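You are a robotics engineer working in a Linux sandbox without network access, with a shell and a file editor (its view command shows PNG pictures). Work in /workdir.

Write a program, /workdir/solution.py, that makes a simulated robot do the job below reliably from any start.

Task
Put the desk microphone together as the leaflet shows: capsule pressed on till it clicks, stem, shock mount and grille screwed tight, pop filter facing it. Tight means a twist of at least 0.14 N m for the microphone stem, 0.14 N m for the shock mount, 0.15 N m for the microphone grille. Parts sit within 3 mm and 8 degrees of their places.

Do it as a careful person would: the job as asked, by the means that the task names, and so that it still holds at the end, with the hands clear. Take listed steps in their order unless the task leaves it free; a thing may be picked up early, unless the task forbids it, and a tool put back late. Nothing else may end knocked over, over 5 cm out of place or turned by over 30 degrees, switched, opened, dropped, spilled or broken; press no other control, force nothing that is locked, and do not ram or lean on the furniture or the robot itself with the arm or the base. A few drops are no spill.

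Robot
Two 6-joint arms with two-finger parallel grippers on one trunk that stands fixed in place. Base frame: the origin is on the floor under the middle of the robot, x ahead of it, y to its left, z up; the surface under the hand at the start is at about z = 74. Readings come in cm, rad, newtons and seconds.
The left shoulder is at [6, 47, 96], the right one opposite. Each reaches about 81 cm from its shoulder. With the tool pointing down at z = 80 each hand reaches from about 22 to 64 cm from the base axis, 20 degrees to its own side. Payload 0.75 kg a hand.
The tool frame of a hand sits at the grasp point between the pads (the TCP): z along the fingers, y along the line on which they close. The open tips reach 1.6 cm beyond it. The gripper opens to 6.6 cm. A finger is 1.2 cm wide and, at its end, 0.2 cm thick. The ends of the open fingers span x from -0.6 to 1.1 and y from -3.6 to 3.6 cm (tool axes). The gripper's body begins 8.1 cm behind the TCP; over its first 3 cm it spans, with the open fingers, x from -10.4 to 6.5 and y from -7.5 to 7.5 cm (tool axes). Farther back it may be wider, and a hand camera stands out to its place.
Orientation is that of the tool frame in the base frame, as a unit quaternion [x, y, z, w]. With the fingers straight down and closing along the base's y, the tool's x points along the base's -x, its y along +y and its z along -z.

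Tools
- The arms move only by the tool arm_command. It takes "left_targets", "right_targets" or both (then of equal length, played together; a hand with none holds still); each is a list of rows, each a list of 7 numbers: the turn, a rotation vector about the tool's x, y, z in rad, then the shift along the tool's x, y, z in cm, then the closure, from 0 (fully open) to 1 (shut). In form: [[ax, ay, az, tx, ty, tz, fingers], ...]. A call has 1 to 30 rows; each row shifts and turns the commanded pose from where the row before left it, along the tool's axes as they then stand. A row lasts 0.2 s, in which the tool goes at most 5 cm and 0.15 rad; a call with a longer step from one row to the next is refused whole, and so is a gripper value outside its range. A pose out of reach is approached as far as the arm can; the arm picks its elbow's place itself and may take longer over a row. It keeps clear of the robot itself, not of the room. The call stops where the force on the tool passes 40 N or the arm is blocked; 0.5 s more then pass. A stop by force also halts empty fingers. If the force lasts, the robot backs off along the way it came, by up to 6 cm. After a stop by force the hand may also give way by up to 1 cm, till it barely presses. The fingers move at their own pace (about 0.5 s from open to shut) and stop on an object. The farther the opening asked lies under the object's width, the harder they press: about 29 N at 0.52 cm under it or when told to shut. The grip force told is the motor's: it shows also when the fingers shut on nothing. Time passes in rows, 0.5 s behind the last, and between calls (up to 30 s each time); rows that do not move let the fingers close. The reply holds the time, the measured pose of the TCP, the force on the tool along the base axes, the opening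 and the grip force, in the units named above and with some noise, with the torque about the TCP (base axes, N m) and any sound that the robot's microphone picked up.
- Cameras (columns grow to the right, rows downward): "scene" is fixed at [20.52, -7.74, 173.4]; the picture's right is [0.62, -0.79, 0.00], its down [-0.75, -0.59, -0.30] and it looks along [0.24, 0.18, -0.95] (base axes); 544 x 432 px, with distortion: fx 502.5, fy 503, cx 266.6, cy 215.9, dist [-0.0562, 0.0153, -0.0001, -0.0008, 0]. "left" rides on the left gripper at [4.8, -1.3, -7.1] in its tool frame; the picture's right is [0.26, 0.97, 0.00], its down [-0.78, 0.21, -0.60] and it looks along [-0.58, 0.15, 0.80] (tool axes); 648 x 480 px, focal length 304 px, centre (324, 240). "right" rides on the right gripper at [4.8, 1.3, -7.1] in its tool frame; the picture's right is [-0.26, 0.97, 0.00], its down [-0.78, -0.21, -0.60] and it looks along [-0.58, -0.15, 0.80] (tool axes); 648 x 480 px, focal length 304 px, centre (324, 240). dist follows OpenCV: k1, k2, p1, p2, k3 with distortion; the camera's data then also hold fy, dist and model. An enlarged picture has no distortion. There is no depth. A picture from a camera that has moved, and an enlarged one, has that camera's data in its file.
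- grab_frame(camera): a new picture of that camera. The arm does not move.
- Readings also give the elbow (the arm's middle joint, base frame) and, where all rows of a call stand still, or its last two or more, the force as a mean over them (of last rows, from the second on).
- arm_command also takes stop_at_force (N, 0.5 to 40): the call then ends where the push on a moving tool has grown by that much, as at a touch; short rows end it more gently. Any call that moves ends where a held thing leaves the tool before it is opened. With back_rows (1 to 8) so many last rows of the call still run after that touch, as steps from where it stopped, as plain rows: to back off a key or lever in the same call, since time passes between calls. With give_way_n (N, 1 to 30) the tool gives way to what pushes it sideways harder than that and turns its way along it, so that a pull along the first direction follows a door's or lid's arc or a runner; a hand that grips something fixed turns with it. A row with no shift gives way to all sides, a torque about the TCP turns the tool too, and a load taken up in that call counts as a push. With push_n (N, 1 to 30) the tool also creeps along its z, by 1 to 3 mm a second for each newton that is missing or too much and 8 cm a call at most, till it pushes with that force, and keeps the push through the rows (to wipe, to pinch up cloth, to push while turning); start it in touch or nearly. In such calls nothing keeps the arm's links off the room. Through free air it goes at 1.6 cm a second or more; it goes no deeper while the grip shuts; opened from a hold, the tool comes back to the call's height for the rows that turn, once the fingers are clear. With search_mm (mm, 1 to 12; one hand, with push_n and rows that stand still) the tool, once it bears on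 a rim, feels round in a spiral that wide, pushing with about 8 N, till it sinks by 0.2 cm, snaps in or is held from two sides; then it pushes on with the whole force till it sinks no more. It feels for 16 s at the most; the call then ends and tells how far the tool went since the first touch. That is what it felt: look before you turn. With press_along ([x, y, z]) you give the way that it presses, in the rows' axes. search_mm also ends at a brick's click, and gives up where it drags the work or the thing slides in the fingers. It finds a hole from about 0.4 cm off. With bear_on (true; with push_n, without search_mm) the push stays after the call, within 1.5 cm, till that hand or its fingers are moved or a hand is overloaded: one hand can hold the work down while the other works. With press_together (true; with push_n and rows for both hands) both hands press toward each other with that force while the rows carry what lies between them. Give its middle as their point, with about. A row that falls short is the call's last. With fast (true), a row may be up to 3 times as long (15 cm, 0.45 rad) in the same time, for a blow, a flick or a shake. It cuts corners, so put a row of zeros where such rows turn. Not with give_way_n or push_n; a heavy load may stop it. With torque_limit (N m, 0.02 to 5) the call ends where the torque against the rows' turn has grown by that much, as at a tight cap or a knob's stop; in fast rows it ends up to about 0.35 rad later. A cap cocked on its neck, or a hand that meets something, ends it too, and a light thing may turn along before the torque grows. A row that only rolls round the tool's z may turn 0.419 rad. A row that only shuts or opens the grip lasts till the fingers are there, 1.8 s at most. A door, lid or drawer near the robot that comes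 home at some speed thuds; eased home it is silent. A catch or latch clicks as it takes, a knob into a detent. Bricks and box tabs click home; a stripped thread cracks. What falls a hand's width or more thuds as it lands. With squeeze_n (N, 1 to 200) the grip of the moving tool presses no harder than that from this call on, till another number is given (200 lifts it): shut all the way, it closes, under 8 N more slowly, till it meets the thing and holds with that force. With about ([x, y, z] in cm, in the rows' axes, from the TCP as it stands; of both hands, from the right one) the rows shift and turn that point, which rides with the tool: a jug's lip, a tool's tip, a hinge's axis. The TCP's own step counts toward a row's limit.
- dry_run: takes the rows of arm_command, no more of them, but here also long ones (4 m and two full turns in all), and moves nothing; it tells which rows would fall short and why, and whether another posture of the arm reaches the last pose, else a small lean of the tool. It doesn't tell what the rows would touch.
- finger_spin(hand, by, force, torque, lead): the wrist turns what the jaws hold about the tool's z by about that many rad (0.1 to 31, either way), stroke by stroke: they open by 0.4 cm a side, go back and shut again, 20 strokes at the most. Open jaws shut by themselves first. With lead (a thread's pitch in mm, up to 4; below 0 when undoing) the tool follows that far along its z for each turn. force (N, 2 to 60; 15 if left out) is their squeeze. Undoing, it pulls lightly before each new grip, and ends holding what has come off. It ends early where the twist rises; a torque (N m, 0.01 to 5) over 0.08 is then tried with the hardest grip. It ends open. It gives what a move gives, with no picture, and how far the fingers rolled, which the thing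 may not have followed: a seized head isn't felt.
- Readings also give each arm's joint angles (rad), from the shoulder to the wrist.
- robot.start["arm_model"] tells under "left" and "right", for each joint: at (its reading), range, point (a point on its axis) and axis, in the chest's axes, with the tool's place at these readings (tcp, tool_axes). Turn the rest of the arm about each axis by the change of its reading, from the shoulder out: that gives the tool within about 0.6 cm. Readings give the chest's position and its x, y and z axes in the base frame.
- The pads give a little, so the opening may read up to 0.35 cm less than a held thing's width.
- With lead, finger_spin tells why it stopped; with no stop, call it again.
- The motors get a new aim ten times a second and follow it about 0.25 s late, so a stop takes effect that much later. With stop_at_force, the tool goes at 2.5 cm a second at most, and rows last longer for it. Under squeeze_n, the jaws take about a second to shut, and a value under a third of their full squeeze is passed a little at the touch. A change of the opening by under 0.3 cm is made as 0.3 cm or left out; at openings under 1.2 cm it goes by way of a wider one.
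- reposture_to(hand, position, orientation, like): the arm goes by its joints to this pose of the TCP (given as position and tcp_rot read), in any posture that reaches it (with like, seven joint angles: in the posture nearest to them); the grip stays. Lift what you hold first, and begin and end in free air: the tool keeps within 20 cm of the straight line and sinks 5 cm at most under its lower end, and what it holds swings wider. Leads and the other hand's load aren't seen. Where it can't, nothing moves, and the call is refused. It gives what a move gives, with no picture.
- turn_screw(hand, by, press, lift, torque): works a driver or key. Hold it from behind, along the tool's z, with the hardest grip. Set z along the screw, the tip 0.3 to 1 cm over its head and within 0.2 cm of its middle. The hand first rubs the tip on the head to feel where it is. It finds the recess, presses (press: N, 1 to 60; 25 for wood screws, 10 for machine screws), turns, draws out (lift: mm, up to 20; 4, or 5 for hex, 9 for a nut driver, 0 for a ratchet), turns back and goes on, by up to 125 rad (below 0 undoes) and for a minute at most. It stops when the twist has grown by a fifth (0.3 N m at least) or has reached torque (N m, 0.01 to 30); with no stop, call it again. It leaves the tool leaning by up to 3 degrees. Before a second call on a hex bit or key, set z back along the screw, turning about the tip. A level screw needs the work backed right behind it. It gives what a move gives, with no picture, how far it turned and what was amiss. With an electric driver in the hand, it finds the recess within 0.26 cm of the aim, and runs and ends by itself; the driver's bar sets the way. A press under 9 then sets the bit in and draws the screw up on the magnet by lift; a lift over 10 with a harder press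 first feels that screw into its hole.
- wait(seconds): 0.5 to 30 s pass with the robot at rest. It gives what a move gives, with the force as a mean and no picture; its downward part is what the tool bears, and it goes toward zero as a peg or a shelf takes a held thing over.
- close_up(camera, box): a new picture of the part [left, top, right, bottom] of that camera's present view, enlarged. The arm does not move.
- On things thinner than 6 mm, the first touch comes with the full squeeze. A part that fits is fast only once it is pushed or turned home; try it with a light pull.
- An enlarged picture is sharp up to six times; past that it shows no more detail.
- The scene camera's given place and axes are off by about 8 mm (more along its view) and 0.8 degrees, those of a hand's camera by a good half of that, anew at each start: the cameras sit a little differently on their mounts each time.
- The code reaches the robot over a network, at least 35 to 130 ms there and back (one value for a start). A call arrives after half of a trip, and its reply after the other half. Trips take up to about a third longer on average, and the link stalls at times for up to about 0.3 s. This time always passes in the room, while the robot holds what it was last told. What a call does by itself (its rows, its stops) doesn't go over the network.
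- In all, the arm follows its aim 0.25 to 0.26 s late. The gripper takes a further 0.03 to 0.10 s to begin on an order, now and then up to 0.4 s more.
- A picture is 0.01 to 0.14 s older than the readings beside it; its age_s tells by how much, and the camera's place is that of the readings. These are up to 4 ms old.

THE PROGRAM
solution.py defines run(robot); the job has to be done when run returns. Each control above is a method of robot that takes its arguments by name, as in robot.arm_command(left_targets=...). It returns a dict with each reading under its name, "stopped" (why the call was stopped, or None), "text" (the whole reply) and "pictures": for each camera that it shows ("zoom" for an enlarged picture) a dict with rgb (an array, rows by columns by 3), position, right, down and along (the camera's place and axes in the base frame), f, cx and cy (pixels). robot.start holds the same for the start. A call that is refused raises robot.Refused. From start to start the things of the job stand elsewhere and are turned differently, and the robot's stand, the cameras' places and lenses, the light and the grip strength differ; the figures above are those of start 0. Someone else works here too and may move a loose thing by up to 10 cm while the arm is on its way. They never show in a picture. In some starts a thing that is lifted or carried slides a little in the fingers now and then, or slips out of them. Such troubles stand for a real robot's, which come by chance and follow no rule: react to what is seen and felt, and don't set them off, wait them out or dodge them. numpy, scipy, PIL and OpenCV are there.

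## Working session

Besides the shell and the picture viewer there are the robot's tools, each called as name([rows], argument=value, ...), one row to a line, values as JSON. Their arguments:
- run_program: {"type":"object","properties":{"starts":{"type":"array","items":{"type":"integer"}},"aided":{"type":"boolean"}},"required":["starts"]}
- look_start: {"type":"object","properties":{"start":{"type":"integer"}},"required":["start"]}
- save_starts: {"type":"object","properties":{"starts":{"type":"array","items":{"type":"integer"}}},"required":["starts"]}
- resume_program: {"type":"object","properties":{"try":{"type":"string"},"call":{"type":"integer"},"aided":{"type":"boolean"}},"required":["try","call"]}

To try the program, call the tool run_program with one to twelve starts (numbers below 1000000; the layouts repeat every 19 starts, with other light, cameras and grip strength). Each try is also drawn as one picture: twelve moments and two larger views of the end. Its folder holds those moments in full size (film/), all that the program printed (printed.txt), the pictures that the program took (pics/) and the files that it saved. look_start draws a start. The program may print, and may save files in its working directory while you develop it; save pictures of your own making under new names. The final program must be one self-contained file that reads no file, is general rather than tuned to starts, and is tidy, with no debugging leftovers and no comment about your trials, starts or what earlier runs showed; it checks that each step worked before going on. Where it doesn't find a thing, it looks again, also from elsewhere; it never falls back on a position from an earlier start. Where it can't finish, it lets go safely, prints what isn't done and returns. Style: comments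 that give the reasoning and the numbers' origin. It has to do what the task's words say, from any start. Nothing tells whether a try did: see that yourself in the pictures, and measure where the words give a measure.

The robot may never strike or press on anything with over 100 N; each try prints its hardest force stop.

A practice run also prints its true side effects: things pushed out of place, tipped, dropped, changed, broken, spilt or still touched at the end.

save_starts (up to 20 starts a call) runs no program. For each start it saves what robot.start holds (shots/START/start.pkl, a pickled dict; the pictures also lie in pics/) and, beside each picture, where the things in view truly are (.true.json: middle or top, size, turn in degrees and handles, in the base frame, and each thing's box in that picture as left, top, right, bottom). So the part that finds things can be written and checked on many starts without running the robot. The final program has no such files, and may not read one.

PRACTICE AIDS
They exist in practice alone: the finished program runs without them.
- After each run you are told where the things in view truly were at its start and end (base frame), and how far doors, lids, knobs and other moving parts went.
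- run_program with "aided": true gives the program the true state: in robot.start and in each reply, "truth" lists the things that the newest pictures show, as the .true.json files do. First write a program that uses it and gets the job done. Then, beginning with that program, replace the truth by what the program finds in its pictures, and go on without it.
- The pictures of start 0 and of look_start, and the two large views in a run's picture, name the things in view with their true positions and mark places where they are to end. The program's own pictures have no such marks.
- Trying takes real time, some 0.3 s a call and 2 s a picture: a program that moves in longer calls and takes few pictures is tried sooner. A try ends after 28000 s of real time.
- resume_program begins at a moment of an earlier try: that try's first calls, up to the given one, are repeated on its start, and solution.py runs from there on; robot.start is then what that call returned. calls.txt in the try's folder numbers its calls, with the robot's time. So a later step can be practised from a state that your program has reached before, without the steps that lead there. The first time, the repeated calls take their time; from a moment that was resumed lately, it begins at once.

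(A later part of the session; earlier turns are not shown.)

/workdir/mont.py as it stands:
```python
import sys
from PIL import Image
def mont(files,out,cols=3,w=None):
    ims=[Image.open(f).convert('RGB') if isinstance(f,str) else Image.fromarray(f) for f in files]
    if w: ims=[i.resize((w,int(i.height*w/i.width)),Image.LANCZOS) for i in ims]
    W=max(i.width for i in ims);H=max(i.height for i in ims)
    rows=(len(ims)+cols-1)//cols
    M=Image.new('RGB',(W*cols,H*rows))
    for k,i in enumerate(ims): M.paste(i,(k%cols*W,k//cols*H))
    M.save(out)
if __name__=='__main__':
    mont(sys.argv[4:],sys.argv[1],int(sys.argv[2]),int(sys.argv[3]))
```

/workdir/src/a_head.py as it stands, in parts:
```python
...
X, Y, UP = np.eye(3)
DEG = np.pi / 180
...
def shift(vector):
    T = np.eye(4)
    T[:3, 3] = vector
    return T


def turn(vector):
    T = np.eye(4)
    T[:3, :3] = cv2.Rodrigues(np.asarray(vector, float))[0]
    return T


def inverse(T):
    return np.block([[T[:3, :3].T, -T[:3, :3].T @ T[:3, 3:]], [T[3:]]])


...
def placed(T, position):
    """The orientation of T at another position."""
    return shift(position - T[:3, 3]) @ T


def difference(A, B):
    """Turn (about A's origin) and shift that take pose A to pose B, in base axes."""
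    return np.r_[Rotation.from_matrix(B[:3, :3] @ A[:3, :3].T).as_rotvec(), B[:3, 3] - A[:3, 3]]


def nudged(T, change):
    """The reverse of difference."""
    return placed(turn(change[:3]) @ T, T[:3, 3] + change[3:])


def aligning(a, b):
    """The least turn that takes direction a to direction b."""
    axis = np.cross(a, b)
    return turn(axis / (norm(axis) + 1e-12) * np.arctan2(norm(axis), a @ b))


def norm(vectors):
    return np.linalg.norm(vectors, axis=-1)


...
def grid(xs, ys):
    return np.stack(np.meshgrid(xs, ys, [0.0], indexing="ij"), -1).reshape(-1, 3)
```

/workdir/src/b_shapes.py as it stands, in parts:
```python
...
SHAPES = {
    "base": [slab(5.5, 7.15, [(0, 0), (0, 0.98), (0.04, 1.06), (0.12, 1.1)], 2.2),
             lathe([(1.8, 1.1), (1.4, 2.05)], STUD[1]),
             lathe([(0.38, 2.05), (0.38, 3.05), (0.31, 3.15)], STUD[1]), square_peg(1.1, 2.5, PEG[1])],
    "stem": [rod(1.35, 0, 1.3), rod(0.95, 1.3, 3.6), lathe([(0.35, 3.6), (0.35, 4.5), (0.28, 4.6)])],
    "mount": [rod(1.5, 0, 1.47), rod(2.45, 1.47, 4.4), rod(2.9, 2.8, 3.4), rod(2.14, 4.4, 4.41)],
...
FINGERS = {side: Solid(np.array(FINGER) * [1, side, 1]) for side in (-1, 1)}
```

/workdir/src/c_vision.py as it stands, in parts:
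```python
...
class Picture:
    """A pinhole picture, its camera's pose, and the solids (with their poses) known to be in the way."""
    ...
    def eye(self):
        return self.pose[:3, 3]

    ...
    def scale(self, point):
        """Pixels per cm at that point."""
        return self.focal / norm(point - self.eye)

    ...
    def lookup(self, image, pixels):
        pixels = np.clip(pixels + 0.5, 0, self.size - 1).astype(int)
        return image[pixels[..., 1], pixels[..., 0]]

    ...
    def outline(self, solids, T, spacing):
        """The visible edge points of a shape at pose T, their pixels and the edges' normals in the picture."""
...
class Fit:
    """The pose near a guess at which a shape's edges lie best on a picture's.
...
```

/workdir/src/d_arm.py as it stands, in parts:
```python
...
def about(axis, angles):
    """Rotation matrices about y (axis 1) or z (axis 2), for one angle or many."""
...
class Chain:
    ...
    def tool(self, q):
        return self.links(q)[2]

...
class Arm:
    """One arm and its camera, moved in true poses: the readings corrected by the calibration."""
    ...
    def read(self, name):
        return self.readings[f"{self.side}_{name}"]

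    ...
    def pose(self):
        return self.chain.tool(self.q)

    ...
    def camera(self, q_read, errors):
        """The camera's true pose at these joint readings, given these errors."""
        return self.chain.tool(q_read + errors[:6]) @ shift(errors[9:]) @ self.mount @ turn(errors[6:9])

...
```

run_program(starts=[1,2,3,4,5,6,7,9,10,11,12,18], aided=true)

```text
start 1: the program ran to its end; ended at 163 s after 75 calls; force stops 0; side effects: none; picture: runs/046_start1/film.png
truly, at the start (base frame, cm): microphone base middle [43.3, -2.9, 75.6], turned 86.0 degrees; microphone body middle [62.6, -7.8, 78.6], turned 104.0 degrees; foam windshield middle [41.4, -15.4, 76.8], turned -94.0 degrees; pop filter post middle [52.8, -16.1, 81.0], turned -76.0 degrees; pop filter middle [54.8, -24.3, 80.2], turned -76.0 degrees; microphone stem middle [48.9, 17.6, 75.2], turned 83.0 degrees; shock mount middle [67.9, 20.7, 76.2], turned -75.0 degrees; microphone capsule middle [54.7, -4.5, 74.9], turned -64.0 degrees; microphone grille middle [41.7, 11.9, 76.2], turned -143.0 degrees; peg board middle [54.0, -20.9, 75.2], turned -76.0 degrees; red sign letter middle [47.5, 26.0, 77.6], turned -98.0 degrees
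truly, at the end (base frame, cm): microphone base middle [43.3, -2.9, 75.6], turned 86.0 degrees; microphone body middle [62.6, -7.8, 78.6], turned 104.0 degrees; foam windshield middle [41.4, -15.4, 76.8], turned -94.0 degrees; pop filter post middle [52.8, -16.1, 81.0], turned -76.0 degrees; pop filter middle [54.8, -24.3, 80.2], turned -76.0 degrees; microphone stem middle [48.9, 17.6, 75.2], turned 83.0 degrees; shock mount middle [67.9, 20.7, 76.2], turned -75.0 degrees; microphone capsule middle [54.7, -4.5, 74.9], turned -64.0 degrees; microphone grille middle [41.7, 11.9, 76.2], turned -143.0 degrees; purple sign letter middle [47.5, 45.0, 77.6], turned -102.0 degrees; orange sign letter middle [48.0, 54.5, 77.6], turned 80.0 degrees; pink sign letter middle [48.0, 35.5, 77.6], turned -75.0 degrees; red sign letter middle [47.5, 26.0, 77.6], turned -98.0 degrees; wooden grip middle [53.0, -66.0, 77.7], turned -90.0 degrees; sign rail middle [58.0, 45.0, 75.5], turned -90.0 degrees

start 2: the program ran to its end; ended at 135 s after 71 calls; force stops 0; side effects: none; picture: runs/046_start2/film.png
truly, at the start (base frame, cm): microphone base middle [56.8, -1.0, 75.6], turned 101.0 degrees; microphone body middle [41.8, 1.7, 78.6], turned 81.0 degrees; foam windshield middle [43.0, -13.6, 76.8], turned -68.0 degrees; pop filter post middle [57.6, -13.6, 81.0], turned -86.0 degrees; pop filter middle [58.1, -22.1, 80.2], turned -86.0 degrees; microphone stem middle [51.7, 9.2, 75.2], turned 1.0 degrees; shock mount middle [57.2, 16.3, 76.2], turned 77.0 degrees; microphone capsule middle [44.0, 12.7, 74.9], turned 103.0 degrees; microphone grille middle [33.1, 13.1, 76.2], turned 176.0 degrees; red sign letter middle [42.5, 26.0, 77.6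], turned -98.0 degrees; peg board middle [57.9, -18.6, 75.2], turned -86.0 degrees; pink sign letter middle [43.0, 35.5, 77.6], turned -75.0 degrees; purple sign letter middle [42.5, 45.0, 77.6], turned -102.0 degrees
truly, at the end (base frame, cm): microphone base middle [56.8, -1.0, 75.6], turned 101.0 degrees; microphone body middle [41.8, 1.7, 78.6], turned 81.0 degrees; foam windshield middle [43.0, -13.6, 76.8], turned -68.0 degrees; pop filter post middle [57.6, -13.6, 81.0], turned -86.0 degrees; pop filter middle [58.1, -22.1, 80.2], turned -86.0 degrees; microphone stem middle [51.7, 9.2, 75.2], turned 1.0 degrees; shock mount middle [57.2, 16.3, 76.2], turned 77.0 degrees; microphone capsule middle [44.0, 12.7, 74.9], turned 103.0 degrees; microphone grille middle [33.1, 13.1, 76.2], turned 176.0 degrees; purple sign letter middle [42.5, 45.0, 77.6], turned -102.0 degrees; orange sign letter middle [43.0, 54.5, 77.6], turned 80.0 degrees; pink sign letter middle [43.0, 35.5, 77.6], turned -75.0 degrees; blue sign letter middle [42.5, 64.0, 77.6], turned -80.0 degrees; red sign letter middle [42.5, 26.0, 77.6], turned -98.0 degrees; sign rail middle [53.0, 45.0, 75.5], turned -90.0 degrees; grey sign letter middle [63.0, 40.0, 77.6], turned -85.0 degrees

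start 3: the program ran to its end; ended at 136 s after 74 calls; force stops 0; side effects: none; picture: runs/046_start3/film.png
truly, at the start (base frame, cm): microphone base middle [51.7, -1.0, 75.6], turned 105.0 degrees; microphone body middle [54.5, 12.0, 78.6], turned 58.0 degrees; foam windshield middle [37.8, -22.9, 76.8], turned -97.0 degrees; pop filter post middle [56.9, -15.5, 81.0], turned -73.0 degrees; pop filter middle [59.4, -23.6, 80.2], turned -73.0 degrees; microphone stem middle [32.4, -2.0, 75.2], turned 54.0 degrees; shock mount middle [38.3, 8.6, 76.2], turned -92.0 degrees; microphone capsule middle [29.8, 8.3, 74.9], turned -103.0 degrees; microphone grille middle [34.8, -13.9, 76.2], turned 7.0 degrees; peg board middle [58.4, -20.3, 75.2], turned -73.0 degrees; red sign letter middle [42.5, 26.0, 77.6], turned -98.0 degrees; wooden grip middle [48.0, -66.0, 77.7], turned -90.0 degrees; microphone leaflet middle [77.8, -8.7, 87.3], turned -89.0 degrees
truly, at the end (base frame, cm): microphone base middle [51.7, -1.0, 75.6], turned 105.0 degrees; microphone body middle [54.5, 12.0, 78.6], turned 58.0 degrees; foam windshield middle [37.8, -22.9, 76.8], turned -97.0 degrees; pop filter post middle [56.9, -15.5, 81.0], turned -73.0 degrees; pop filter middle [59.4, -23.6, 80.2], turned -73.0 degrees; microphone stem middle [32.4, -2.0, 75.2], turned 54.0 degrees; shock mount middle [38.3, 8.6, 76.2], turned -92.0 degrees; microphone capsule middle [29.8, 8.3, 74.9], turned -103.0 degrees; microphone grille middle [34.8, -13.9, 76.2], turned 7.0 degrees; purple sign letter middle [42.5, 45.0, 77.6], turned -102.0 degrees; orange sign letter middle [43.0, 54.5, 77.6], turned 80.0 degrees; pink sign letter middle [43.0, 35.5, 77.6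], turned -75.0 degrees; blue sign letter middle [42.5, 64.0, 77.6], turned -80.0 degrees; red sign letter middle [42.5, 26.0, 77.6], turned -98.0 degrees; sign rail middle [53.0, 45.0, 75.5], turned -90.0 degrees; wooden grip middle [48.0, -66.0, 77.7], turned -90.0 degrees

start 4: the program ran to its end; ended at 137 s after 73 calls; force stops 0; side effects: none; picture: runs/046_start4/film.png
truly, at the start (base frame, cm): microphone base middle [55.4, -5.2, 75.6], turned -95.0 degrees; microphone body middle [46.5, 9.6, 78.6], turned 46.0 degrees; foam windshield middle [41.4, -7.9, 76.8], turned 164.0 degrees; pop filter post middle [56.7, -17.4, 81.0], turned -91.0 degrees; pop filter middle [56.5, -25.9, 80.2], turned -91.0 degrees; microphone stem middle [40.7, -25.1, 75.2], turned -80.0 degrees; shock mount middle [60.2, 8.2, 76.2], turned 172.0 degrees; microphone capsule middle [50.1, -25.6, 74.9], turned 136.0 degrees; microphone grille middle [32.6, 4.1, 76.2], turned -2.0 degrees; red sign letter middle [42.5, 26.0, 77.6], turned -98.0 degrees; peg board middle [56.6, -22.4, 75.2], turned -91.0 degrees; pink sign letter middle [43.0, 35.5, 77.6], turned -75.0 degrees; green sign letter middle [63.5, 30.0, 77.6], turned 105.0 degrees; purple sign letter middle [42.5, 45.0, 77.6], turned -102.0 degrees
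truly, at the end (base frame, cm): microphone base middle [55.4, -5.2, 75.6], turned -95.0 degrees; microphone body middle [46.5, 9.6, 78.6], turned 46.0 degrees; foam windshield middle [41.4, -7.9, 76.8], turned 164.0 degrees; pop filter post middle [56.7, -17.4, 81.0], turned -91.0 degrees; pop filter middle [56.5, -25.9, 80.2], turned -91.0 degrees; microphone stem middle [40.7, -25.1, 75.2], turned -80.0 degrees; shock mount middle [60.2, 8.2, 76.2], turned 172.0 degrees; microphone capsule middle [50.1, -25.6, 74.9], turned 136.0 degrees; microphone grille middle [32.6, 4.1, 76.2], turned -2.0 degrees; purple sign letter middle [42.5, 45.0, 77.6], turned -102.0 degrees; orange sign letter middle [43.0, 54.5, 77.6], turned 80.0 degrees; pink sign letter middle [43.0, 35.5, 77.6], turned -75.0 degrees; blue sign letter middle [42.5, 64.0, 77.6], turned -80.0 degrees; red sign letter middle [42.5, 26.0, 77.6], turned -98.0 degrees; wooden grip middle [48.0, -66.0, 77.7], turned -90.0 degrees; sign rail middle [53.0, 45.0, 75.5], turned -90.0 degrees

start 5: the program ran to its end; ended at 138 s after 72 calls; force stops 0; side effects: none; picture: runs/046_start5/film.png
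truly, at the start (base frame, cm): microphone base middle [57.2, 2.5, 75.6], turned 179.0 degrees; microphone body middle [46.3, 17.9, 78.6], turned -167.0 degrees; foam windshield middle [30.7, -17.6, 76.8], turned -76.0 degrees; pop filter post middle [52.4, -12.8, 81.0], turned -68.0 degrees; pop filter middle [55.5, -20.7, 80.2], turned -68.0 degrees; microphone stem middle [63.2, 21.4, 75.2], turned -177.0 degrees; shock mount middle [28.3, -6.6, 76.2], turned 103.0 degrees; microphone capsule middle [46.7, 7.8, 74.9], turned -121.0 degrees; microphone grille middle [39.9, 2.7, 76.2], turned 67.0 degrees; red sign letter middle [42.5, 26.0, 77.6], turned -98.0 degrees; peg board middle [54.2, -17.4, 75.2], turned -68.0 degrees; pink sign letter middle [43.0, 35.5, 77.6], turned -75.0 degrees; microphone leaflet middle [75.7, -11.3, 87.3], turned -89.0 degrees; green sign letter middle [63.5, 30.0, 77.6], turned 105.0 degrees; purple sign letter middle [42.5, 45.0, 77.6], turned -102.0 degrees
truly, at the end (base frame, cm): microphone base middle [57.2, 2.5, 75.6], turned 179.0 degrees; microphone body middle [46.3, 17.9, 78.6], turned -167.0 degrees; foam windshield middle [30.7, -17.6, 76.8], turned -76.0 degrees; pop filter post middle [52.4, -12.8, 81.0], turned -68.0 degrees; pop filter middle [55.5, -20.7, 80.2], turned -68.0 degrees; microphone stem middle [63.2, 21.4, 75.2], turned -177.0 degrees; shock mount middle [28.3, -6.6, 76.2], turned 103.0 degrees; microphone capsule middle [46.7, 7.8, 74.9], turned -121.0 degrees; microphone grille middle [39.9, 2.7, 76.2], turned 67.0 degrees; purple sign letter middle [42.5, 45.0, 77.6], turned -102.0 degrees; orange sign letter middle [43.0, 54.5, 77.6], turned 80.0 degrees; pink sign letter middle [43.0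, 35.5, 77.6], turned -75.0 degrees; blue sign letter middle [42.5, 64.0, 77.6], turned -80.0 degrees; red sign letter middle [42.5, 26.0, 77.6], turned -98.0 degrees; sign rail middle [53.0, 45.0, 75.5], turned -90.0 degrees; wooden grip middle [48.0, -66.0, 77.7], turned -90.0 degrees

start 6: the program ran to its end; ended at 148 s after 75 calls; force stops 0; side effects: none; picture: runs/046_start6/film.png
truly, at the start (base frame, cm): microphone base middle [59.1, 6.3, 75.6], turned 90.0 degrees; microphone body middle [34.4, 29.4, 78.6], turned 179.0 degrees; foam windshield middle [64.1, -18.4, 76.8], turned 171.0 degrees; pop filter post middle [54.7, -8.7, 81.0], turned -114.0 degrees; pop filter middle [51.2, -16.5, 80.2], turned -114.0 degrees; microphone stem middle [42.3, 4.9, 75.2], turned -173.0 degrees; shock mount middle [58.9, 19.3, 76.2], turned -32.0 degrees; microphone capsule middle [48.7, 25.4, 74.9], turned 28.0 degrees; microphone grille middle [42.6, 19.4, 76.2], turned 179.0 degrees; peg board middle [52.6, -13.3, 75.2], turned -114.0 degrees; red sign letter middle [42.5, 36.0, 77.6], turned -98.0 degrees
truly, at the end (base frame, cm): microphone base middle [59.1, 6.3, 75.6], turned 90.0 degrees; microphone body middle [34.4, 29.4, 78.6], turned 179.0 degrees; foam windshield middle [64.1, -18.4, 76.8], turned 171.0 degrees; pop filter post middle [54.7, -8.7, 81.0], turned -114.0 degrees; pop filter middle [51.2, -16.5, 80.2], turned -114.0 degrees; microphone stem middle [42.3, 4.9, 75.2], turned -173.0 degrees; shock mount middle [58.9, 19.3, 76.2], turned -32.0 degrees; microphone capsule middle [48.7, 25.4, 74.9], turned 28.0 degrees; microphone grille middle [42.6, 19.4, 76.2], turned 179.0 degrees; pink sign letter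 middle [43.0, 45.5, 77.6], turned -75.0 degrees; red sign letter middle [42.5, 36.0, 77.6], turned -98.0 degrees; purple sign letter middle [42.5, 55.0, 77.6], turned -102.0 degrees; wooden grip middle [48.0, -56.0, 77.7], turned -90.0 degrees; orange sign letter middle [43.0, 64.5, 77.6], turned 80.0 degrees; sign rail middle [53.0, 55.0, 75.5], turned -90.0 degrees; grey sign letter middle [63.0, 50.0, 77.6], turned -85.0 degrees

start 7: the program ran to its end; ended at 161 s after 77 calls; force stops 0; side effects: none; picture: runs/046_start7/film.png
truly, at the start (base frame, cm): microphone base middle [52.6, -8.2, 75.6], turned -82.0 degrees; microphone body middle [57.4, 11.8, 78.6], turned -39.0 degrees; foam windshield middle [39.6, -20.7, 76.8], turned 145.0 degrees; pop filter post middle [55.5, -22.4, 81.0], turned -88.0 degrees; pop filter middle [55.7, -30.9, 80.2], turned -88.0 degrees; microphone stem middle [50.4, 11.0, 75.2], turned -110.0 degrees; shock mount middle [38.9, 6.9, 76.2], turned -66.0 degrees; microphone capsule middle [45.9, -33.3, 74.9], turned 72.0 degrees; microphone grille middle [65.7, -25.5, 76.2], turned 90.0 degrees; red sign letter middle [42.5, 21.0, 77.6], turned -98.0 degrees; peg board middle [55.6, -27.4, 75.2], turned -88.0 degrees; pink sign letter middle [43.0, 30.5, 77.6], turned -75.0 degrees
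truly, at the end (base frame, cm): microphone base middle [52.6, -8.2, 75.6], turned -82.0 degrees; microphone body middle [57.4, 11.8, 78.6], turned -39.0 degrees; foam windshield middle [39.6, -20.7, 76.8], turned 145.0 degrees; pop filter post middle [55.5, -22.4, 81.0], turned -88.0 degrees; pop filter middle [55.7, -30.9, 80.2], turned -88.0 degrees; microphone stem middle [50.4, 11.0, 75.2], turned -110.0 degrees; shock mount middle [38.9, 6.9, 76.2], turned -66.0 degrees; microphone capsule middle [45.9, -33.3, 74.9], turned 72.0 degrees; microphone grille middle [65.7, -25.5, 76.2], turned 90.0 degrees; orange sign letter middle [43.0, 49.5, 77.6], turned 80.0 degrees; purple sign letter middle [42.5, 40.0, 77.6], turned -102.0 degrees; blue sign letter middle [42.5, 59.0, 77.6], turned -80.0 degrees; pink sign letter middle [43.0, 30.5, 77.6], turned -75.0 degrees; sign rail middle [53.0, 40.0, 75.5], turned -90.0 degrees; red sign letter middle [42.5, 21.0, 77.6], turned -98.0 degrees; yellow sign letter middle [63.5, 45.0, 77.6], turned -78.0 degrees

start 9: the program ran to its end; ended at 130 s after 75 calls; force stops 0; side effects: none; picture: runs/046_start9/film.png
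truly, at the start (base frame, cm): microphone base middle [56.7, 0.5, 75.6], turned 91.0 degrees; microphone body middle [41.5, -16.4, 78.6], turned -21.0 degrees; foam windshield middle [41.2, 7.2, 76.8], turned 149.0 degrees; pop filter post middle [51.3, -18.2, 81.0], turned -51.0 degrees; pop filter middle [56.7, -24.8, 80.2], turned -51.0 degrees; microphone stem middle [43.0, -1.2, 75.2], turned -86.0 degrees; shock mount middle [50.2, 11.1, 76.2], turned 6.0 degrees; microphone capsule middle [57.1, 10.7, 74.9], turned 41.0 degrees; microphone grille middle [37.8, -26.4, 76.2], turned -125.0 degrees; red sign letter middle [42.5, 26.0, 77.6], turned -98.0 degrees; peg board middle [54.5, -22.1, 75.2], turned -51.0 degrees; pink sign letter middle [43.0, 35.5, 77.6], turned -75.0 degrees
truly, at the end (base frame, cm): microphone base middle [56.7, 0.5, 75.6], turned 91.0 degrees; microphone body middle [41.5, -16.4, 78.6], turned -21.0 degrees; foam windshield middle [41.2, 7.2, 76.8], turned 149.0 degrees; pop filter post middle [51.3, -18.2, 81.0], turned -51.0 degrees; pop filter middle [56.7, -24.8, 80.2], turned -51.0 degrees; microphone stem middle [43.0, -1.2, 75.2], turned -86.0 degrees; shock mount middle [50.2, 11.1, 76.2], turned 6.0 degrees; microphone capsule middle [57.1, 10.7, 74.9], turned 41.0 degrees; microphone grille middle [37.8, -26.4, 76.2], turned -125.0 degrees; purple sign letter middle [42.5, 45.0, 77.6], turned -102.0 degrees; orange sign letter middle [43.0, 54.5, 77.6], turned 80.0 degrees; pink sign letter middle [43.0, 35.5, 77.6], turned -75.0 degrees; blue sign letter middle [42.5, 64.0, 77.6], turned -80.0 degrees; red sign letter middle [42.5, 26.0, 77.6], turned -98.0 degrees; sign rail middle [53.0, 45.0, 75.5], turned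 -90.0 degrees; wooden grip middle [48.0, -66.0, 77.7], turned -90.0 degrees

start 10: the program ran to its end; ended at 149 s after 76 calls; force stops 0; side effects: none; picture: runs/046_start10/film.png
truly, at the start (base frame, cm): microphone base middle [52.1, 10.2, 75.6], turned -90.0 degrees; microphone body middle [37.2, 28.1, 78.6], turned -22.0 degrees; foam windshield middle [47.3, -10.2, 76.8], turned 128.0 degrees; pop filter post middle [57.2, -6.4, 81.0], turned -80.0 degrees; pop filter middle [58.7, -14.7, 80.2], turned -80.0 degrees; microphone stem middle [47.3, 26.3, 75.2], turned -63.0 degrees; shock mount middle [37.4, 19.3, 76.2], turned 102.0 degrees; microphone capsule middle [40.9, 9.3, 74.9], turned 27.0 degrees; microphone grille middle [40.2, 3.5, 76.2], turned 155.0 degrees; red sign letter middle [42.5, 36.0, 77.6], turned -98.0 degrees; pink sign letter middle [43.0, 45.5, 77.6], turned -75.0 degrees; peg board middle [58.1, -11.3, 75.2], turned -80.0 degrees
truly, at the end (base frame, cm): microphone base middle [52.1, 10.2, 75.6], turned -90.0 degrees; microphone body middle [37.2, 28.1, 78.6], turned -22.0 degrees; foam windshield middle [47.3, -10.2, 76.8], turned 128.0 degrees; pop filter post middle [57.2, -6.4, 81.0], turned -80.0 degrees; pop filter middle [58.7, -14.7, 80.2], turned -80.0 degrees; microphone stem middle [47.3, 26.3, 75.2], turned -63.0 degrees; shock mount middle [37.4, 19.3, 76.2], turned 102.0 degrees; microphone capsule middle [40.9, 9.3, 74.9], turned 27.0 degrees; microphone grille middle [40.2, 3.5, 76.2], turned 155.0 degrees; pink sign letter middle [43.0, 45.5, 77.6], turned -75.0 degrees; red sign letter middle [42.5, 36.0, 77.6], turned -98.0 degrees; purple sign letter middle [42.5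, 55.0, 77.6], turned -102.0 degrees; wooden grip middle [48.0, -56.0, 77.7], turned -90.0 degrees; orange sign letter middle [43.0, 64.5, 77.6], turned 80.0 degrees; sign rail middle [53.0, 55.0, 75.5], turned -90.0 degrees; grey sign letter middle [63.0, 50.0, 77.6], turned -85.0 degrees

start 11: the program ran to its end; ended at 162 s after 78 calls; force stops 0; side effects: none; picture: runs/046_start11/film.png
truly, at the start (base frame, cm): microphone base middle [54.7, -9.8, 75.6], turned 91.0 degrees; microphone body middle [46.2, 2.0, 78.6], turned 11.0 degrees; foam windshield middle [34.0, -18.2, 76.8], turned -131.0 degrees; pop filter post middle [60.1, -23.4, 81.0], turned -76.0 degrees; pop filter middle [62.2, -31.6, 80.2], turned -76.0 degrees; microphone stem middle [52.6, 8.5, 75.2], turned -49.0 degrees; shock mount middle [40.6, 10.5, 76.2], turned -43.0 degrees; microphone capsule middle [38.6, 3.3, 74.9], turned -41.0 degrees; microphone grille middle [39.0, -10.2, 76.2], turned 8.0 degrees; peg board middle [61.4, -28.2, 75.2], turned -76.0 degrees; red sign letter middle [42.5, 21.0, 77.6], turned -98.0 degrees; pink sign letter middle [43.0, 30.5, 77.6], turned -75.0 degrees
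truly, at the end (base frame, cm): microphone base middle [54.7, -9.8, 75.6], turned 91.0 degrees; microphone body middle [46.2, 2.0, 78.6], turned 11.0 degrees; foam windshield middle [34.0, -18.2, 76.8], turned -131.0 degrees; pop filter post middle [60.1, -23.4, 81.0], turned -76.0 degrees; pop filter middle [62.2, -31.6, 80.2], turned -76.0 degrees; microphone stem middle [52.6, 8.5, 75.2], turned -49.0 degrees; shock mount middle [40.6, 10.5, 76.2], turned -43.0 degrees; microphone capsule middle [38.6, 3.3, 74.9], turned -41.0 degrees; microphone grille middle [39.0, -10.2, 76.2], turned 8.0 degrees; orange sign letter middle [43.0, 49.5, 77.6], turned 80.0 degrees; purple sign letter middle [42.5, 40.0, 77.6], turned -102.0 degrees; blue sign letter middle [42.5, 59.0, 77.6], turned -80.0 degrees; pink sign letter middle [43.0, 30.5, 77.6], turned -75.0 degrees; sign rail middle [53.0, 40.0, 75.5], turned -90.0 degrees; red sign letter middle [42.5, 21.0, 77.6], turned -98.0 degrees; wooden grip middle [48.0, -71.0, 77.7], turned -90.0 degrees

start 12: the program ran to its end; ended at 147 s after 76 calls; force stops 0; side effects: none; picture: runs/046_start12/film.png
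truly, at the start (base frame, cm): microphone base middle [52.4, -1.7, 75.6], turned -13.0 degrees; microphone body middle [54.3, 17.0, 78.6], turned 165.0 degrees; foam windshield middle [36.6, -7.3, 76.8], turned 99.0 degrees; pop filter post middle [56.2, -19.1, 81.0], turned -56.0 degrees; pop filter middle [60.9, -26.2, 80.2], turned -56.0 degrees; microphone stem middle [39.8, 6.1, 75.2], turned -153.0 degrees; shock mount middle [33.0, 15.3, 76.2], turned 11.0 degrees; microphone capsule middle [55.7, 9.5, 74.9], turned 122.0 degrees; microphone grille middle [47.5, -21.4, 76.2], turned 141.0 degrees; red sign letter middle [42.5, 26.0, 77.6], turned -98.0 degrees; pink sign letter middle [43.0, 35.5, 77.6], turned -75.0 degrees; peg board middle [59.0, -23.3, 75.2], turned -56.0 degrees; green sign letter middle [63.5, 30.0, 77.6], turned 105.0 degrees; purple sign letter middle [42.5, 45.0, 77.6], turned -102.0 degrees
truly, at the end (base frame, cm): microphone base middle [52.4, -1.7, 75.6], turned -13.0 degrees; microphone body middle [54.3, 17.0, 78.6], turned 165.0 degrees; foam windshield middle [36.6, -7.3, 76.8], turned 99.0 degrees; pop filter post middle [56.2, -19.1, 81.0], turned -56.0 degrees; pop filter middle [60.9, -26.2, 80.2], turned -56.0 degrees; microphone stem middle [39.8, 6.1, 75.2], turned -153.0 degrees; shock mount middle [33.0, 15.3, 76.2], turned 11.0 degrees; microphone capsule middle [55.7, 9.5, 74.9], turned 122.0 degrees; microphone grille middle [47.5, -21.4, 76.2], turned 141.0 degrees; purple sign letter middle [42.5, 45.0, 77.6], turned -102.0 degrees; orange sign letter middle [43.0, 54.5, 77.6], turned 80.0 degrees; pink sign letter middle [43.0, 35.5, 77.6], turned -75.0 degrees; blue sign letter middle [42.5, 64.0,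 77.6], turned -80.0 degrees; red sign letter middle [42.5, 26.0, 77.6], turned -98.0 degrees; sign rail middle [53.0, 45.0, 75.5], turned -90.0 degrees; wooden grip middle [48.0, -66.0, 77.7], turned -90.0 degrees

start 18: the program ran to its end; ended at 179 s after 79 calls; force stops 0; side effects: none; picture: runs/046_start18/film.png
truly, at the start (base frame, cm): microphone base middle [50.5, -6.5, 75.6], turned -94.0 degrees; microphone body middle [51.1, 5.8, 78.6], turned 170.0 degrees; foam windshield middle [47.0, -22.6, 76.8], turned 16.0 degrees; pop filter post middle [58.9, -22.3, 81.0], turned -103.0 degrees; pop filter middle [57.0, -30.6, 80.2], turned -103.0 degrees; microphone stem middle [61.7, 8.2, 75.2], turned -108.0 degrees; shock mount middle [31.4, -11.3, 76.2], turned -106.0 degrees; microphone capsule middle [48.7, -31.5, 74.9], turned 95.0 degrees; microphone grille middle [33.1, 7.5, 76.2], turned -48.0 degrees; peg board middle [57.8, -27.2, 75.2], turned -103.0 degrees; red sign letter middle [42.5, 21.0, 77.6], turned -98.0 degrees; microphone leaflet middle [74.2, -20.3, 87.3], turned -90.0 degrees; pink sign letter middle [43.0, 30.5, 77.6], turned -75.0 degrees; wooden grip middle [48.0, -71.0, 77.7], turned -90.0 degrees
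truly, at the end (base frame, cm): microphone base middle [50.5, -6.5, 75.6], turned -94.0 degrees; microphone body middle [51.1, 5.8, 78.6], turned 170.0 degrees; foam windshield middle [47.0, -22.6, 76.8], turned 16.0 degrees; pop filter post middle [58.9, -22.3, 81.0], turned -103.0 degrees; pop filter middle [57.0, -30.6, 80.2], turned -103.0 degrees; microphone stem middle [61.7, 8.2, 75.2], turned -108.0 degrees; shock mount middle [31.4, -11.3, 76.2], turned -106.0 degrees; microphone capsule middle [48.7, -31.5, 74.9], turned 95.0 degrees; microphone grille middle [33.1, 7.5, 76.2], turned -48.0 degrees; orange sign letter middle [43.0, 49.5, 77.6], turned 80.0 degrees; purple sign letter middle [42.5, 40.0, 77.6], turned -102.0 degrees; blue sign letter middle [42.5, 59.0, 77.6], turned -80.0 degrees; pink sign letter middle [43.0, 30.5, 77.6], turned -75.0 degrees; sign rail middle [53.0, 40.0, 75.5], turned -90.0 degrees; red sign letter middle [42.5, 21.0, 77.6], turned -98.0 degrees
```

```bash
cd /workdir; cat runs/046*/log.txt | sort | uniq -c
```

```text
     24 left 0.0 0
      2 right -1.3089969389957472 21
     20 right 0.0 0
      2 right 1.3089969389957472 0
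```

```bash
cd /workdir; cat >> src/c_vision.py <<'E'

def sighted(picture, solids, guess, span):
    """The guess, swung about the camera to where the shape's outline matches best within span (rad).

    This is for a camera whose aim is not yet known: its error moves and rolls the whole picture.
    """
    _, pixels, normals = picture.outline(solids, guess, 6 / picture.scale(guess[:3, 3]))
    if len(pixels) < 20:
        return guess
    slopes = np.stack([cv2.Sobel(picture.smooth, -1, *order) / 8 for order in ((1, 0), (0, 1))], -1)
    steps = np.arange(-span * picture.focal, span * picture.focal, 2.5)
    moves, middle, matches = grid(steps, steps)[:, :2], pixels.mean(0), []
    for roll, size in itertools.product(np.arange(-span / 2, span / 2 + 0.01, 0.04), (0.95, 1, 1.05)):
        tried = (pixels - middle) @ about(2, roll)[:2, :2].T * size + middle + moves[:, None]
        scores = np.minimum(norm(np.einsum("mpcd,pd->mpc", picture.lookup(slopes, tried), normals)), 10).mean(1)
        matches.append((scores.max(), roll, scores.argmax()))
    _, roll, best = max(matches)
    ray = picture.ray(middle) / norm(picture.ray(middle))
    swing = aligning(ray, picture.ray(middle + moves[best])) @ turn(ray * roll)
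    return shift(picture.eye) @ swing @ shift(-picture.eye) @ guess


class Calibration:
    """Sightings of the base by the hand cameras, and the arms' errors that explain them all."""

    # Expected sizes: the readings are "2 to 6 degrees" off, the cameras half a degree and half a cm.
    SIGMA = np.r_[0.04, 0.015, 0.015, 0.06, 0.04, 0.06, [0.01] * 3, [0.5] * 3]

    def __init__(self, arms):
        self.arms, self.guesses, self.bases, self.sightings = arms, [], [], []

    def new_place(self, base):
        """The base stands somewhere new, at about this pose."""
        self.guesses.append(base)
        self.bases.append(np.zeros(3))

    def base(self, index=-1, change=None):
        yaw, x, y = self.bases[index] if change is None else change
        return nudged(self.guesses[index], np.array([0, 0, yaw, x, y, 0]))

    def add(self, arm, picture, fit):
        axes = np.kron(np.eye(2), picture.pose[:3, :3])
        # Play in the joints adds about 0.1 degree and 0.1 cm to what the picture leaves open.
        covariance = np.linalg.inv(axes.T @ fit.information @ axes) + np.diag([0.002 ** 2] * 3 + [0.1 ** 2] * 3)
        self.sightings.append((self.arms.index(arm), arm.q - arm.errors[:6], inverse(picture.pose) @ fit.pose,
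                               np.linalg.inv(np.linalg.cholesky(covariance)), len(self.bases) - 1))
        x = least_squares(self.misfit, np.r_[self.arms[0].errors, self.arms[1].errors, np.ravel(self.bases)],
                          loss="soft_l1", f_scale=2, x_scale="jac", ftol=1e-4).x
        self.arms[0].errors, self.arms[1].errors, self.bases = x[:12], x[12:24], list(x[24:].reshape(-1, 3))

    def misfit(self, x):
        errors, changes = x[:24].reshape(2, 12), x[24:].reshape(-1, 3)
        bases = [self.base(k, change) for k, change in enumerate(changes)]
        misses = [weight @ difference(seen, inverse(self.arms[k].camera(q, errors[k])) @ bases[place])
                  for k, q, seen, weight, place in self.sightings]
        return np.r_[np.ravel(misses), (errors / self.SIGMA).ravel(), (changes / [0.03, 1.5, 1.5]).ravel()]

E
cat > tmp/lib.py <<'E'
import pickle,glob,sys,time,os
sys.path.insert(0,'/workdir')
from mont import mont
for f in os.environ.get('SRC','a_head b_shapes c_vision d_arm').split(): exec(compile(open(f'/workdir/src/{f}.py').read(),f,'exec'))
np.set_printoptions(suppress=True,linewidth=220,precision=2)
NAMES={'microphone base':'base','microphone stem':'stem','shock mount':'mount','microphone body':'body','microphone capsule':'capsule','microphone grille':'grille','foam windshield':'foam','pop filter post':'post','pop filter':'filter','peg board':'board'}
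def truth_pose(t):
    T = turn(UP * t['yaw'] * DEG) @ turn(Y * t['tilt'] * DEG); return placed(T, t['centre'] - T[:3, 2] * t['size'][2] / 2)
RUNS={int(d.split('start')[1]):d for d in sorted(glob.glob('/workdir/runs/04[56]_*'))}
def load(st):
    D=pickle.load(open(RUNS[st]+'/data.pkl','rb'))
    class R: start=D['start']
    D['robot']=R; D['P']={NAMES[n]:truth_pose(t) for n,t in D['truth'].items() if n in NAMES}
    for n,T in D['P'].items():
        if n not in('stem','post','filter'): T[2,3]=74
    for k,p in enumerate(D['pics']): p['rgb']=cv2.imread(f'{RUNS[st]}/k{k}.png')[...,::-1].copy()
    return D
def handpic(arm,p):
    T=arm.chain.tool(p['q']+arm.errors[:6])
    arm.readings={arm.side+'_position':arm.chain.tool(p['q'])[:3,3],arm.side+'_tcp_rot':Rotation.from_matrix(arm.chain.tool(p['q'])[:3,:3]).as_quat(),arm.side+'_joint angles':np.insert(p['q']*arm.chain.signs,2,0)}
    return Picture(p,arm.camera(p['q'],arm.errors),[(s,T@shift(Y*k*p['gap']/2)) for k,s in FINGERS.items()])
def draw(pic,solids,T,size=260,im=None,col=(255,0,0),zoom=None):
    o=(255*(pic.rgb/255)**.7).astype('u1') if im is None else im
    uv=pic.outline(solids,T,3/pic.scale(T[:3,3]))[1]
    if not len(uv): return np.zeros((size,size,3),'u1')
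    c=(uv.min(0)+uv.max(0))/2; k=zoom or min(4,.85*size/np.ptp(uv,axis=0).max())
    o=cv2.warpAffine(o,np.c_[np.eye(2)*k,size/2-k*c],(size,size),flags=cv2.INTER_CUBIC)
    for u in (uv-c)*k+size/2: cv2.circle(o,tuple((u*16).astype(int).tolist()),12,col,-1,cv2.LINE_AA,4)
    return o
E
cat > tmp/cal3.py <<'E'
exec(open('tmp/lib.py').read())
rng=np.random.default_rng(int(sys.argv[1]))
for st in sorted(RUNS)[int(sys.argv[1])::2]:
    t0=time.time(); D=load(st); arms=[Arm(D['robot'],h) for h in('left','right')]; C=Calibration(arms); B=D['P']['base']
    C.new_place(nudged(B,np.r_[0,0,rng.normal()*.02,rng.normal(size=2)*1.2,0])); Q=[]
    for p in D['pics']:
        if p['tag']!='cal': continue
        arm=arms[p['side']=='right']; pic=handpic(arm,p); n=sum(s[0]==arms.index(arm) for s in C.sightings)
        g=sighted(pic,SHAPES['base'],C.base(),.24 if n<1 else .12 if n<4 else .04); fit=Fit(pic,SHAPES['base'],g,[.15]*3+[3]*3,.7); Q.append(int(fit.quality*10))
        if fit.quality>.5: C.add(arm,pic,fit)
    x=np.r_[arms[0].errors,arms[1].errors,np.ravel(C.bases)]; r=C.misfit(x)[:6*len(C.sightings)]
    E=[]
    for p in D['pics']:
        if p['tag'] in('mount','body','capsule','grille','foam'):
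            pic=handpic(arms[p['side']=='right'],p); f=Fit(pic,SHAPES[p['tag']],D['P'][p['tag']],[.003,.003,.001,1,1,.02]); E.append(norm(difference(D['P'][p['tag']],f.pose)[3:5]))
    d=difference(B,C.base())
    print(st,''.join(map(str,Q)),f'rms {r.std():.2f} max {abs(r).max():.1f} base',d[2]/DEG//.1/10,d[3:5],'parts',np.array(E),f'{time.time()-t0:.0f}s')
    pickle.dump(([a.errors for a in arms],C.base()),open(f'tmp/err{st}.pkl','wb'))
E
export OMP_NUM_THREADS=1 OPENBLAS_NUM_THREADS=1; python3 tmp/cal3.py 0 > tmp/o0.txt 2>&1 & python3 tmp/cal3.py 1 > tmp/o1.txt 2>&1; wait; cat tmp/o0.txt tmp/o1.txt
```

```text
0 89988988988899888898 rms 0.49 max 1.7 base -0.8 [0.72 0.42] parts [0.13 0.13 0.53 0.2  0.68] 8s
2 88888888889889889898 rms 0.57 max 1.5 base 0.2 [-0.03 -0.08] parts [0.22 0.3  0.31 0.27 0.29] 8s
4 88988898989899899998 rms 0.59 max 1.6 base -0.7 [ 0.39 -0.08] parts [0.24 0.16 0.19 0.43 0.28] 8s
6 88888889888888888888 rms 0.58 max 2.0 base 0.5 [-0.36  0.98] parts [0.08 0.23 0.22 0.09 0.56] 7s
8 88888899989989999899 rms 0.47 max 1.5 base 0.0 [ 0.37 -0.26] parts [0.52 0.05 0.38 0.1  0.48] 7s
10 99889998999888989888 rms 0.65 max 2.7 base -0.6 [ 0.33 -0.1 ] parts [0.2  0.24 0.15 0.27 0.25] 7s
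12 99888988988899998999 rms 0.53 max 2.6 base -0.4 [0.18 0.45] parts [0.23 0.32 0.45 0.36 0.24] 8s
1 88888898989889898898 rms 0.64 max 2.0 base 1.2 [-0.08 -0.03] parts [0.19 0.3  0.2  0.06 0.2 ] 8s
3 88888888888888989888 rms 0.54 max 1.8 base 0.6 [-0.23 -0.04] parts [0.03 0.31 0.27 0.14 0.3 ] 7s
5 88888898889898888989 rms 0.55 max 1.7 base 0.7 [ 0.57 -0.49] parts [0.52 0.5  0.4  0.39 0.28] 8s
7 89988888899899889888 rms 0.62 max 2.0 base -0.2 [ 0.84 -0.44] parts [0.12 0.24 0.61 0.38 0.22] 7s
9 98998888988888898888 rms 0.55 max 1.7 base 0.2 [ 0.21 -0.  ] parts [0.2  0.18 0.15 0.16 0.4 ] 8s
11 88888898988888888899 rms 0.66 max 1.9 base 0.5 [-0.41 -0.02] parts [0.41 0.13 0.12 0.49 0.37] 7s
18 98889898989889899899 rms 0.62 max 2.1 base 0.2 [0.94 0.29] parts [0.34 0.23 0.97 0.29 0.2 ] 7s
```

```bash
cd /workdir; cat > tmp/t.py <<'E'
exec(open('tmp/lib.py').read())
out=[]
for st in (0,1,5,6,7,18):
    D=load(st); arms=[Arm(D['robot'],h) for h in('left','right')]; E,B=pickle.load(open(f'tmp/err{st}.pkl','rb'))
    for a,e in zip(arms,E): a.errors=e; print(st,e[:9]/DEG,e[9:])
    p=[p for p in D['pics'] if p['side']=='right'][6]; pic=handpic(arms[1],p); o=(255*(pic.rgb/255)**.5).astype('u1'); bl=pic.blockers; pic.blockers=[]
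    for s,T in bl:
        for u in pic.outline([s],T,.1)[1]: cv2.circle(o,tuple((u*16).astype(int).tolist()),8,(255,0,0),-1,cv2.LINE_AA,4)
    out.append(o if st<2 else cv2.resize(o[120:280,200:480],(648,370),interpolation=cv2.INTER_CUBIC))
mont(out,'tmp/a.png',2)
E
python3 tmp/t.py
```

```text
0 [-0.98  0.09  0.17  4.15 -1.51 -0.99 -0.37  0.12  0.05] [ 0.83 -0.16 -0.29]
0 [-1.08 -0.07 -0.15  3.62 -1.58  0.04 -0.51  0.52  0.26] [-0.67  0.74  0.  ]
1 [ 1.94 -0.27  0.18 -4.13  1.79 -5.17 -0.38 -0.07 -0.15] [ 0.71 -0.6  -0.18]
1 [ 1.5   0.36 -0.01 -3.61 -0.93  1.41  0.58  0.24  0.25] [ 0.21 -0.15 -0.89]
5 [ 0.68 -0.23 -0.12 -2.26 -0.72  0.99 -0.32 -0.14 -0.06] [-0.05 -0.1  -0.45]
5 [-0.11  0.52 -0.45 -1.18 -0.09 -0.35 -0.1   0.26  0.2 ] [-0.65 -0.32  0.83]
6 [ 2.38 -0.12  0.24 -3.38  3.03 -0.62 -0.18 -0.18 -0.15] [ 0.69 -0.14 -0.8 ]
6 [-1.72  0.18 -0.11  7.27 -1.22 -1.07 -0.02  0.26  0.16] [-0.78 -0.26 -0.02]
7 [-0.18  0.01  0.18 -0.73 -3.54  2.85 -0.81  0.17  0.26] [-0.23 -0.19 -0.19]
7 [-1.52 -0.27  0.13  2.07 -0.16 -0.56 -0.25  0.25  0.16] [-0.13 -0.03 -0.53]
18 [-0.03  0.17 -0.4   1.54 -0.1  -0.41 -0.4   0.18  0.06] [0.16 0.43 0.02]
18 [-0.26 -0.02 -0.23  1.08 -1.81 -3.31 -0.41  0.33  0.09] [ 0.24  0.37 -0.64]
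```

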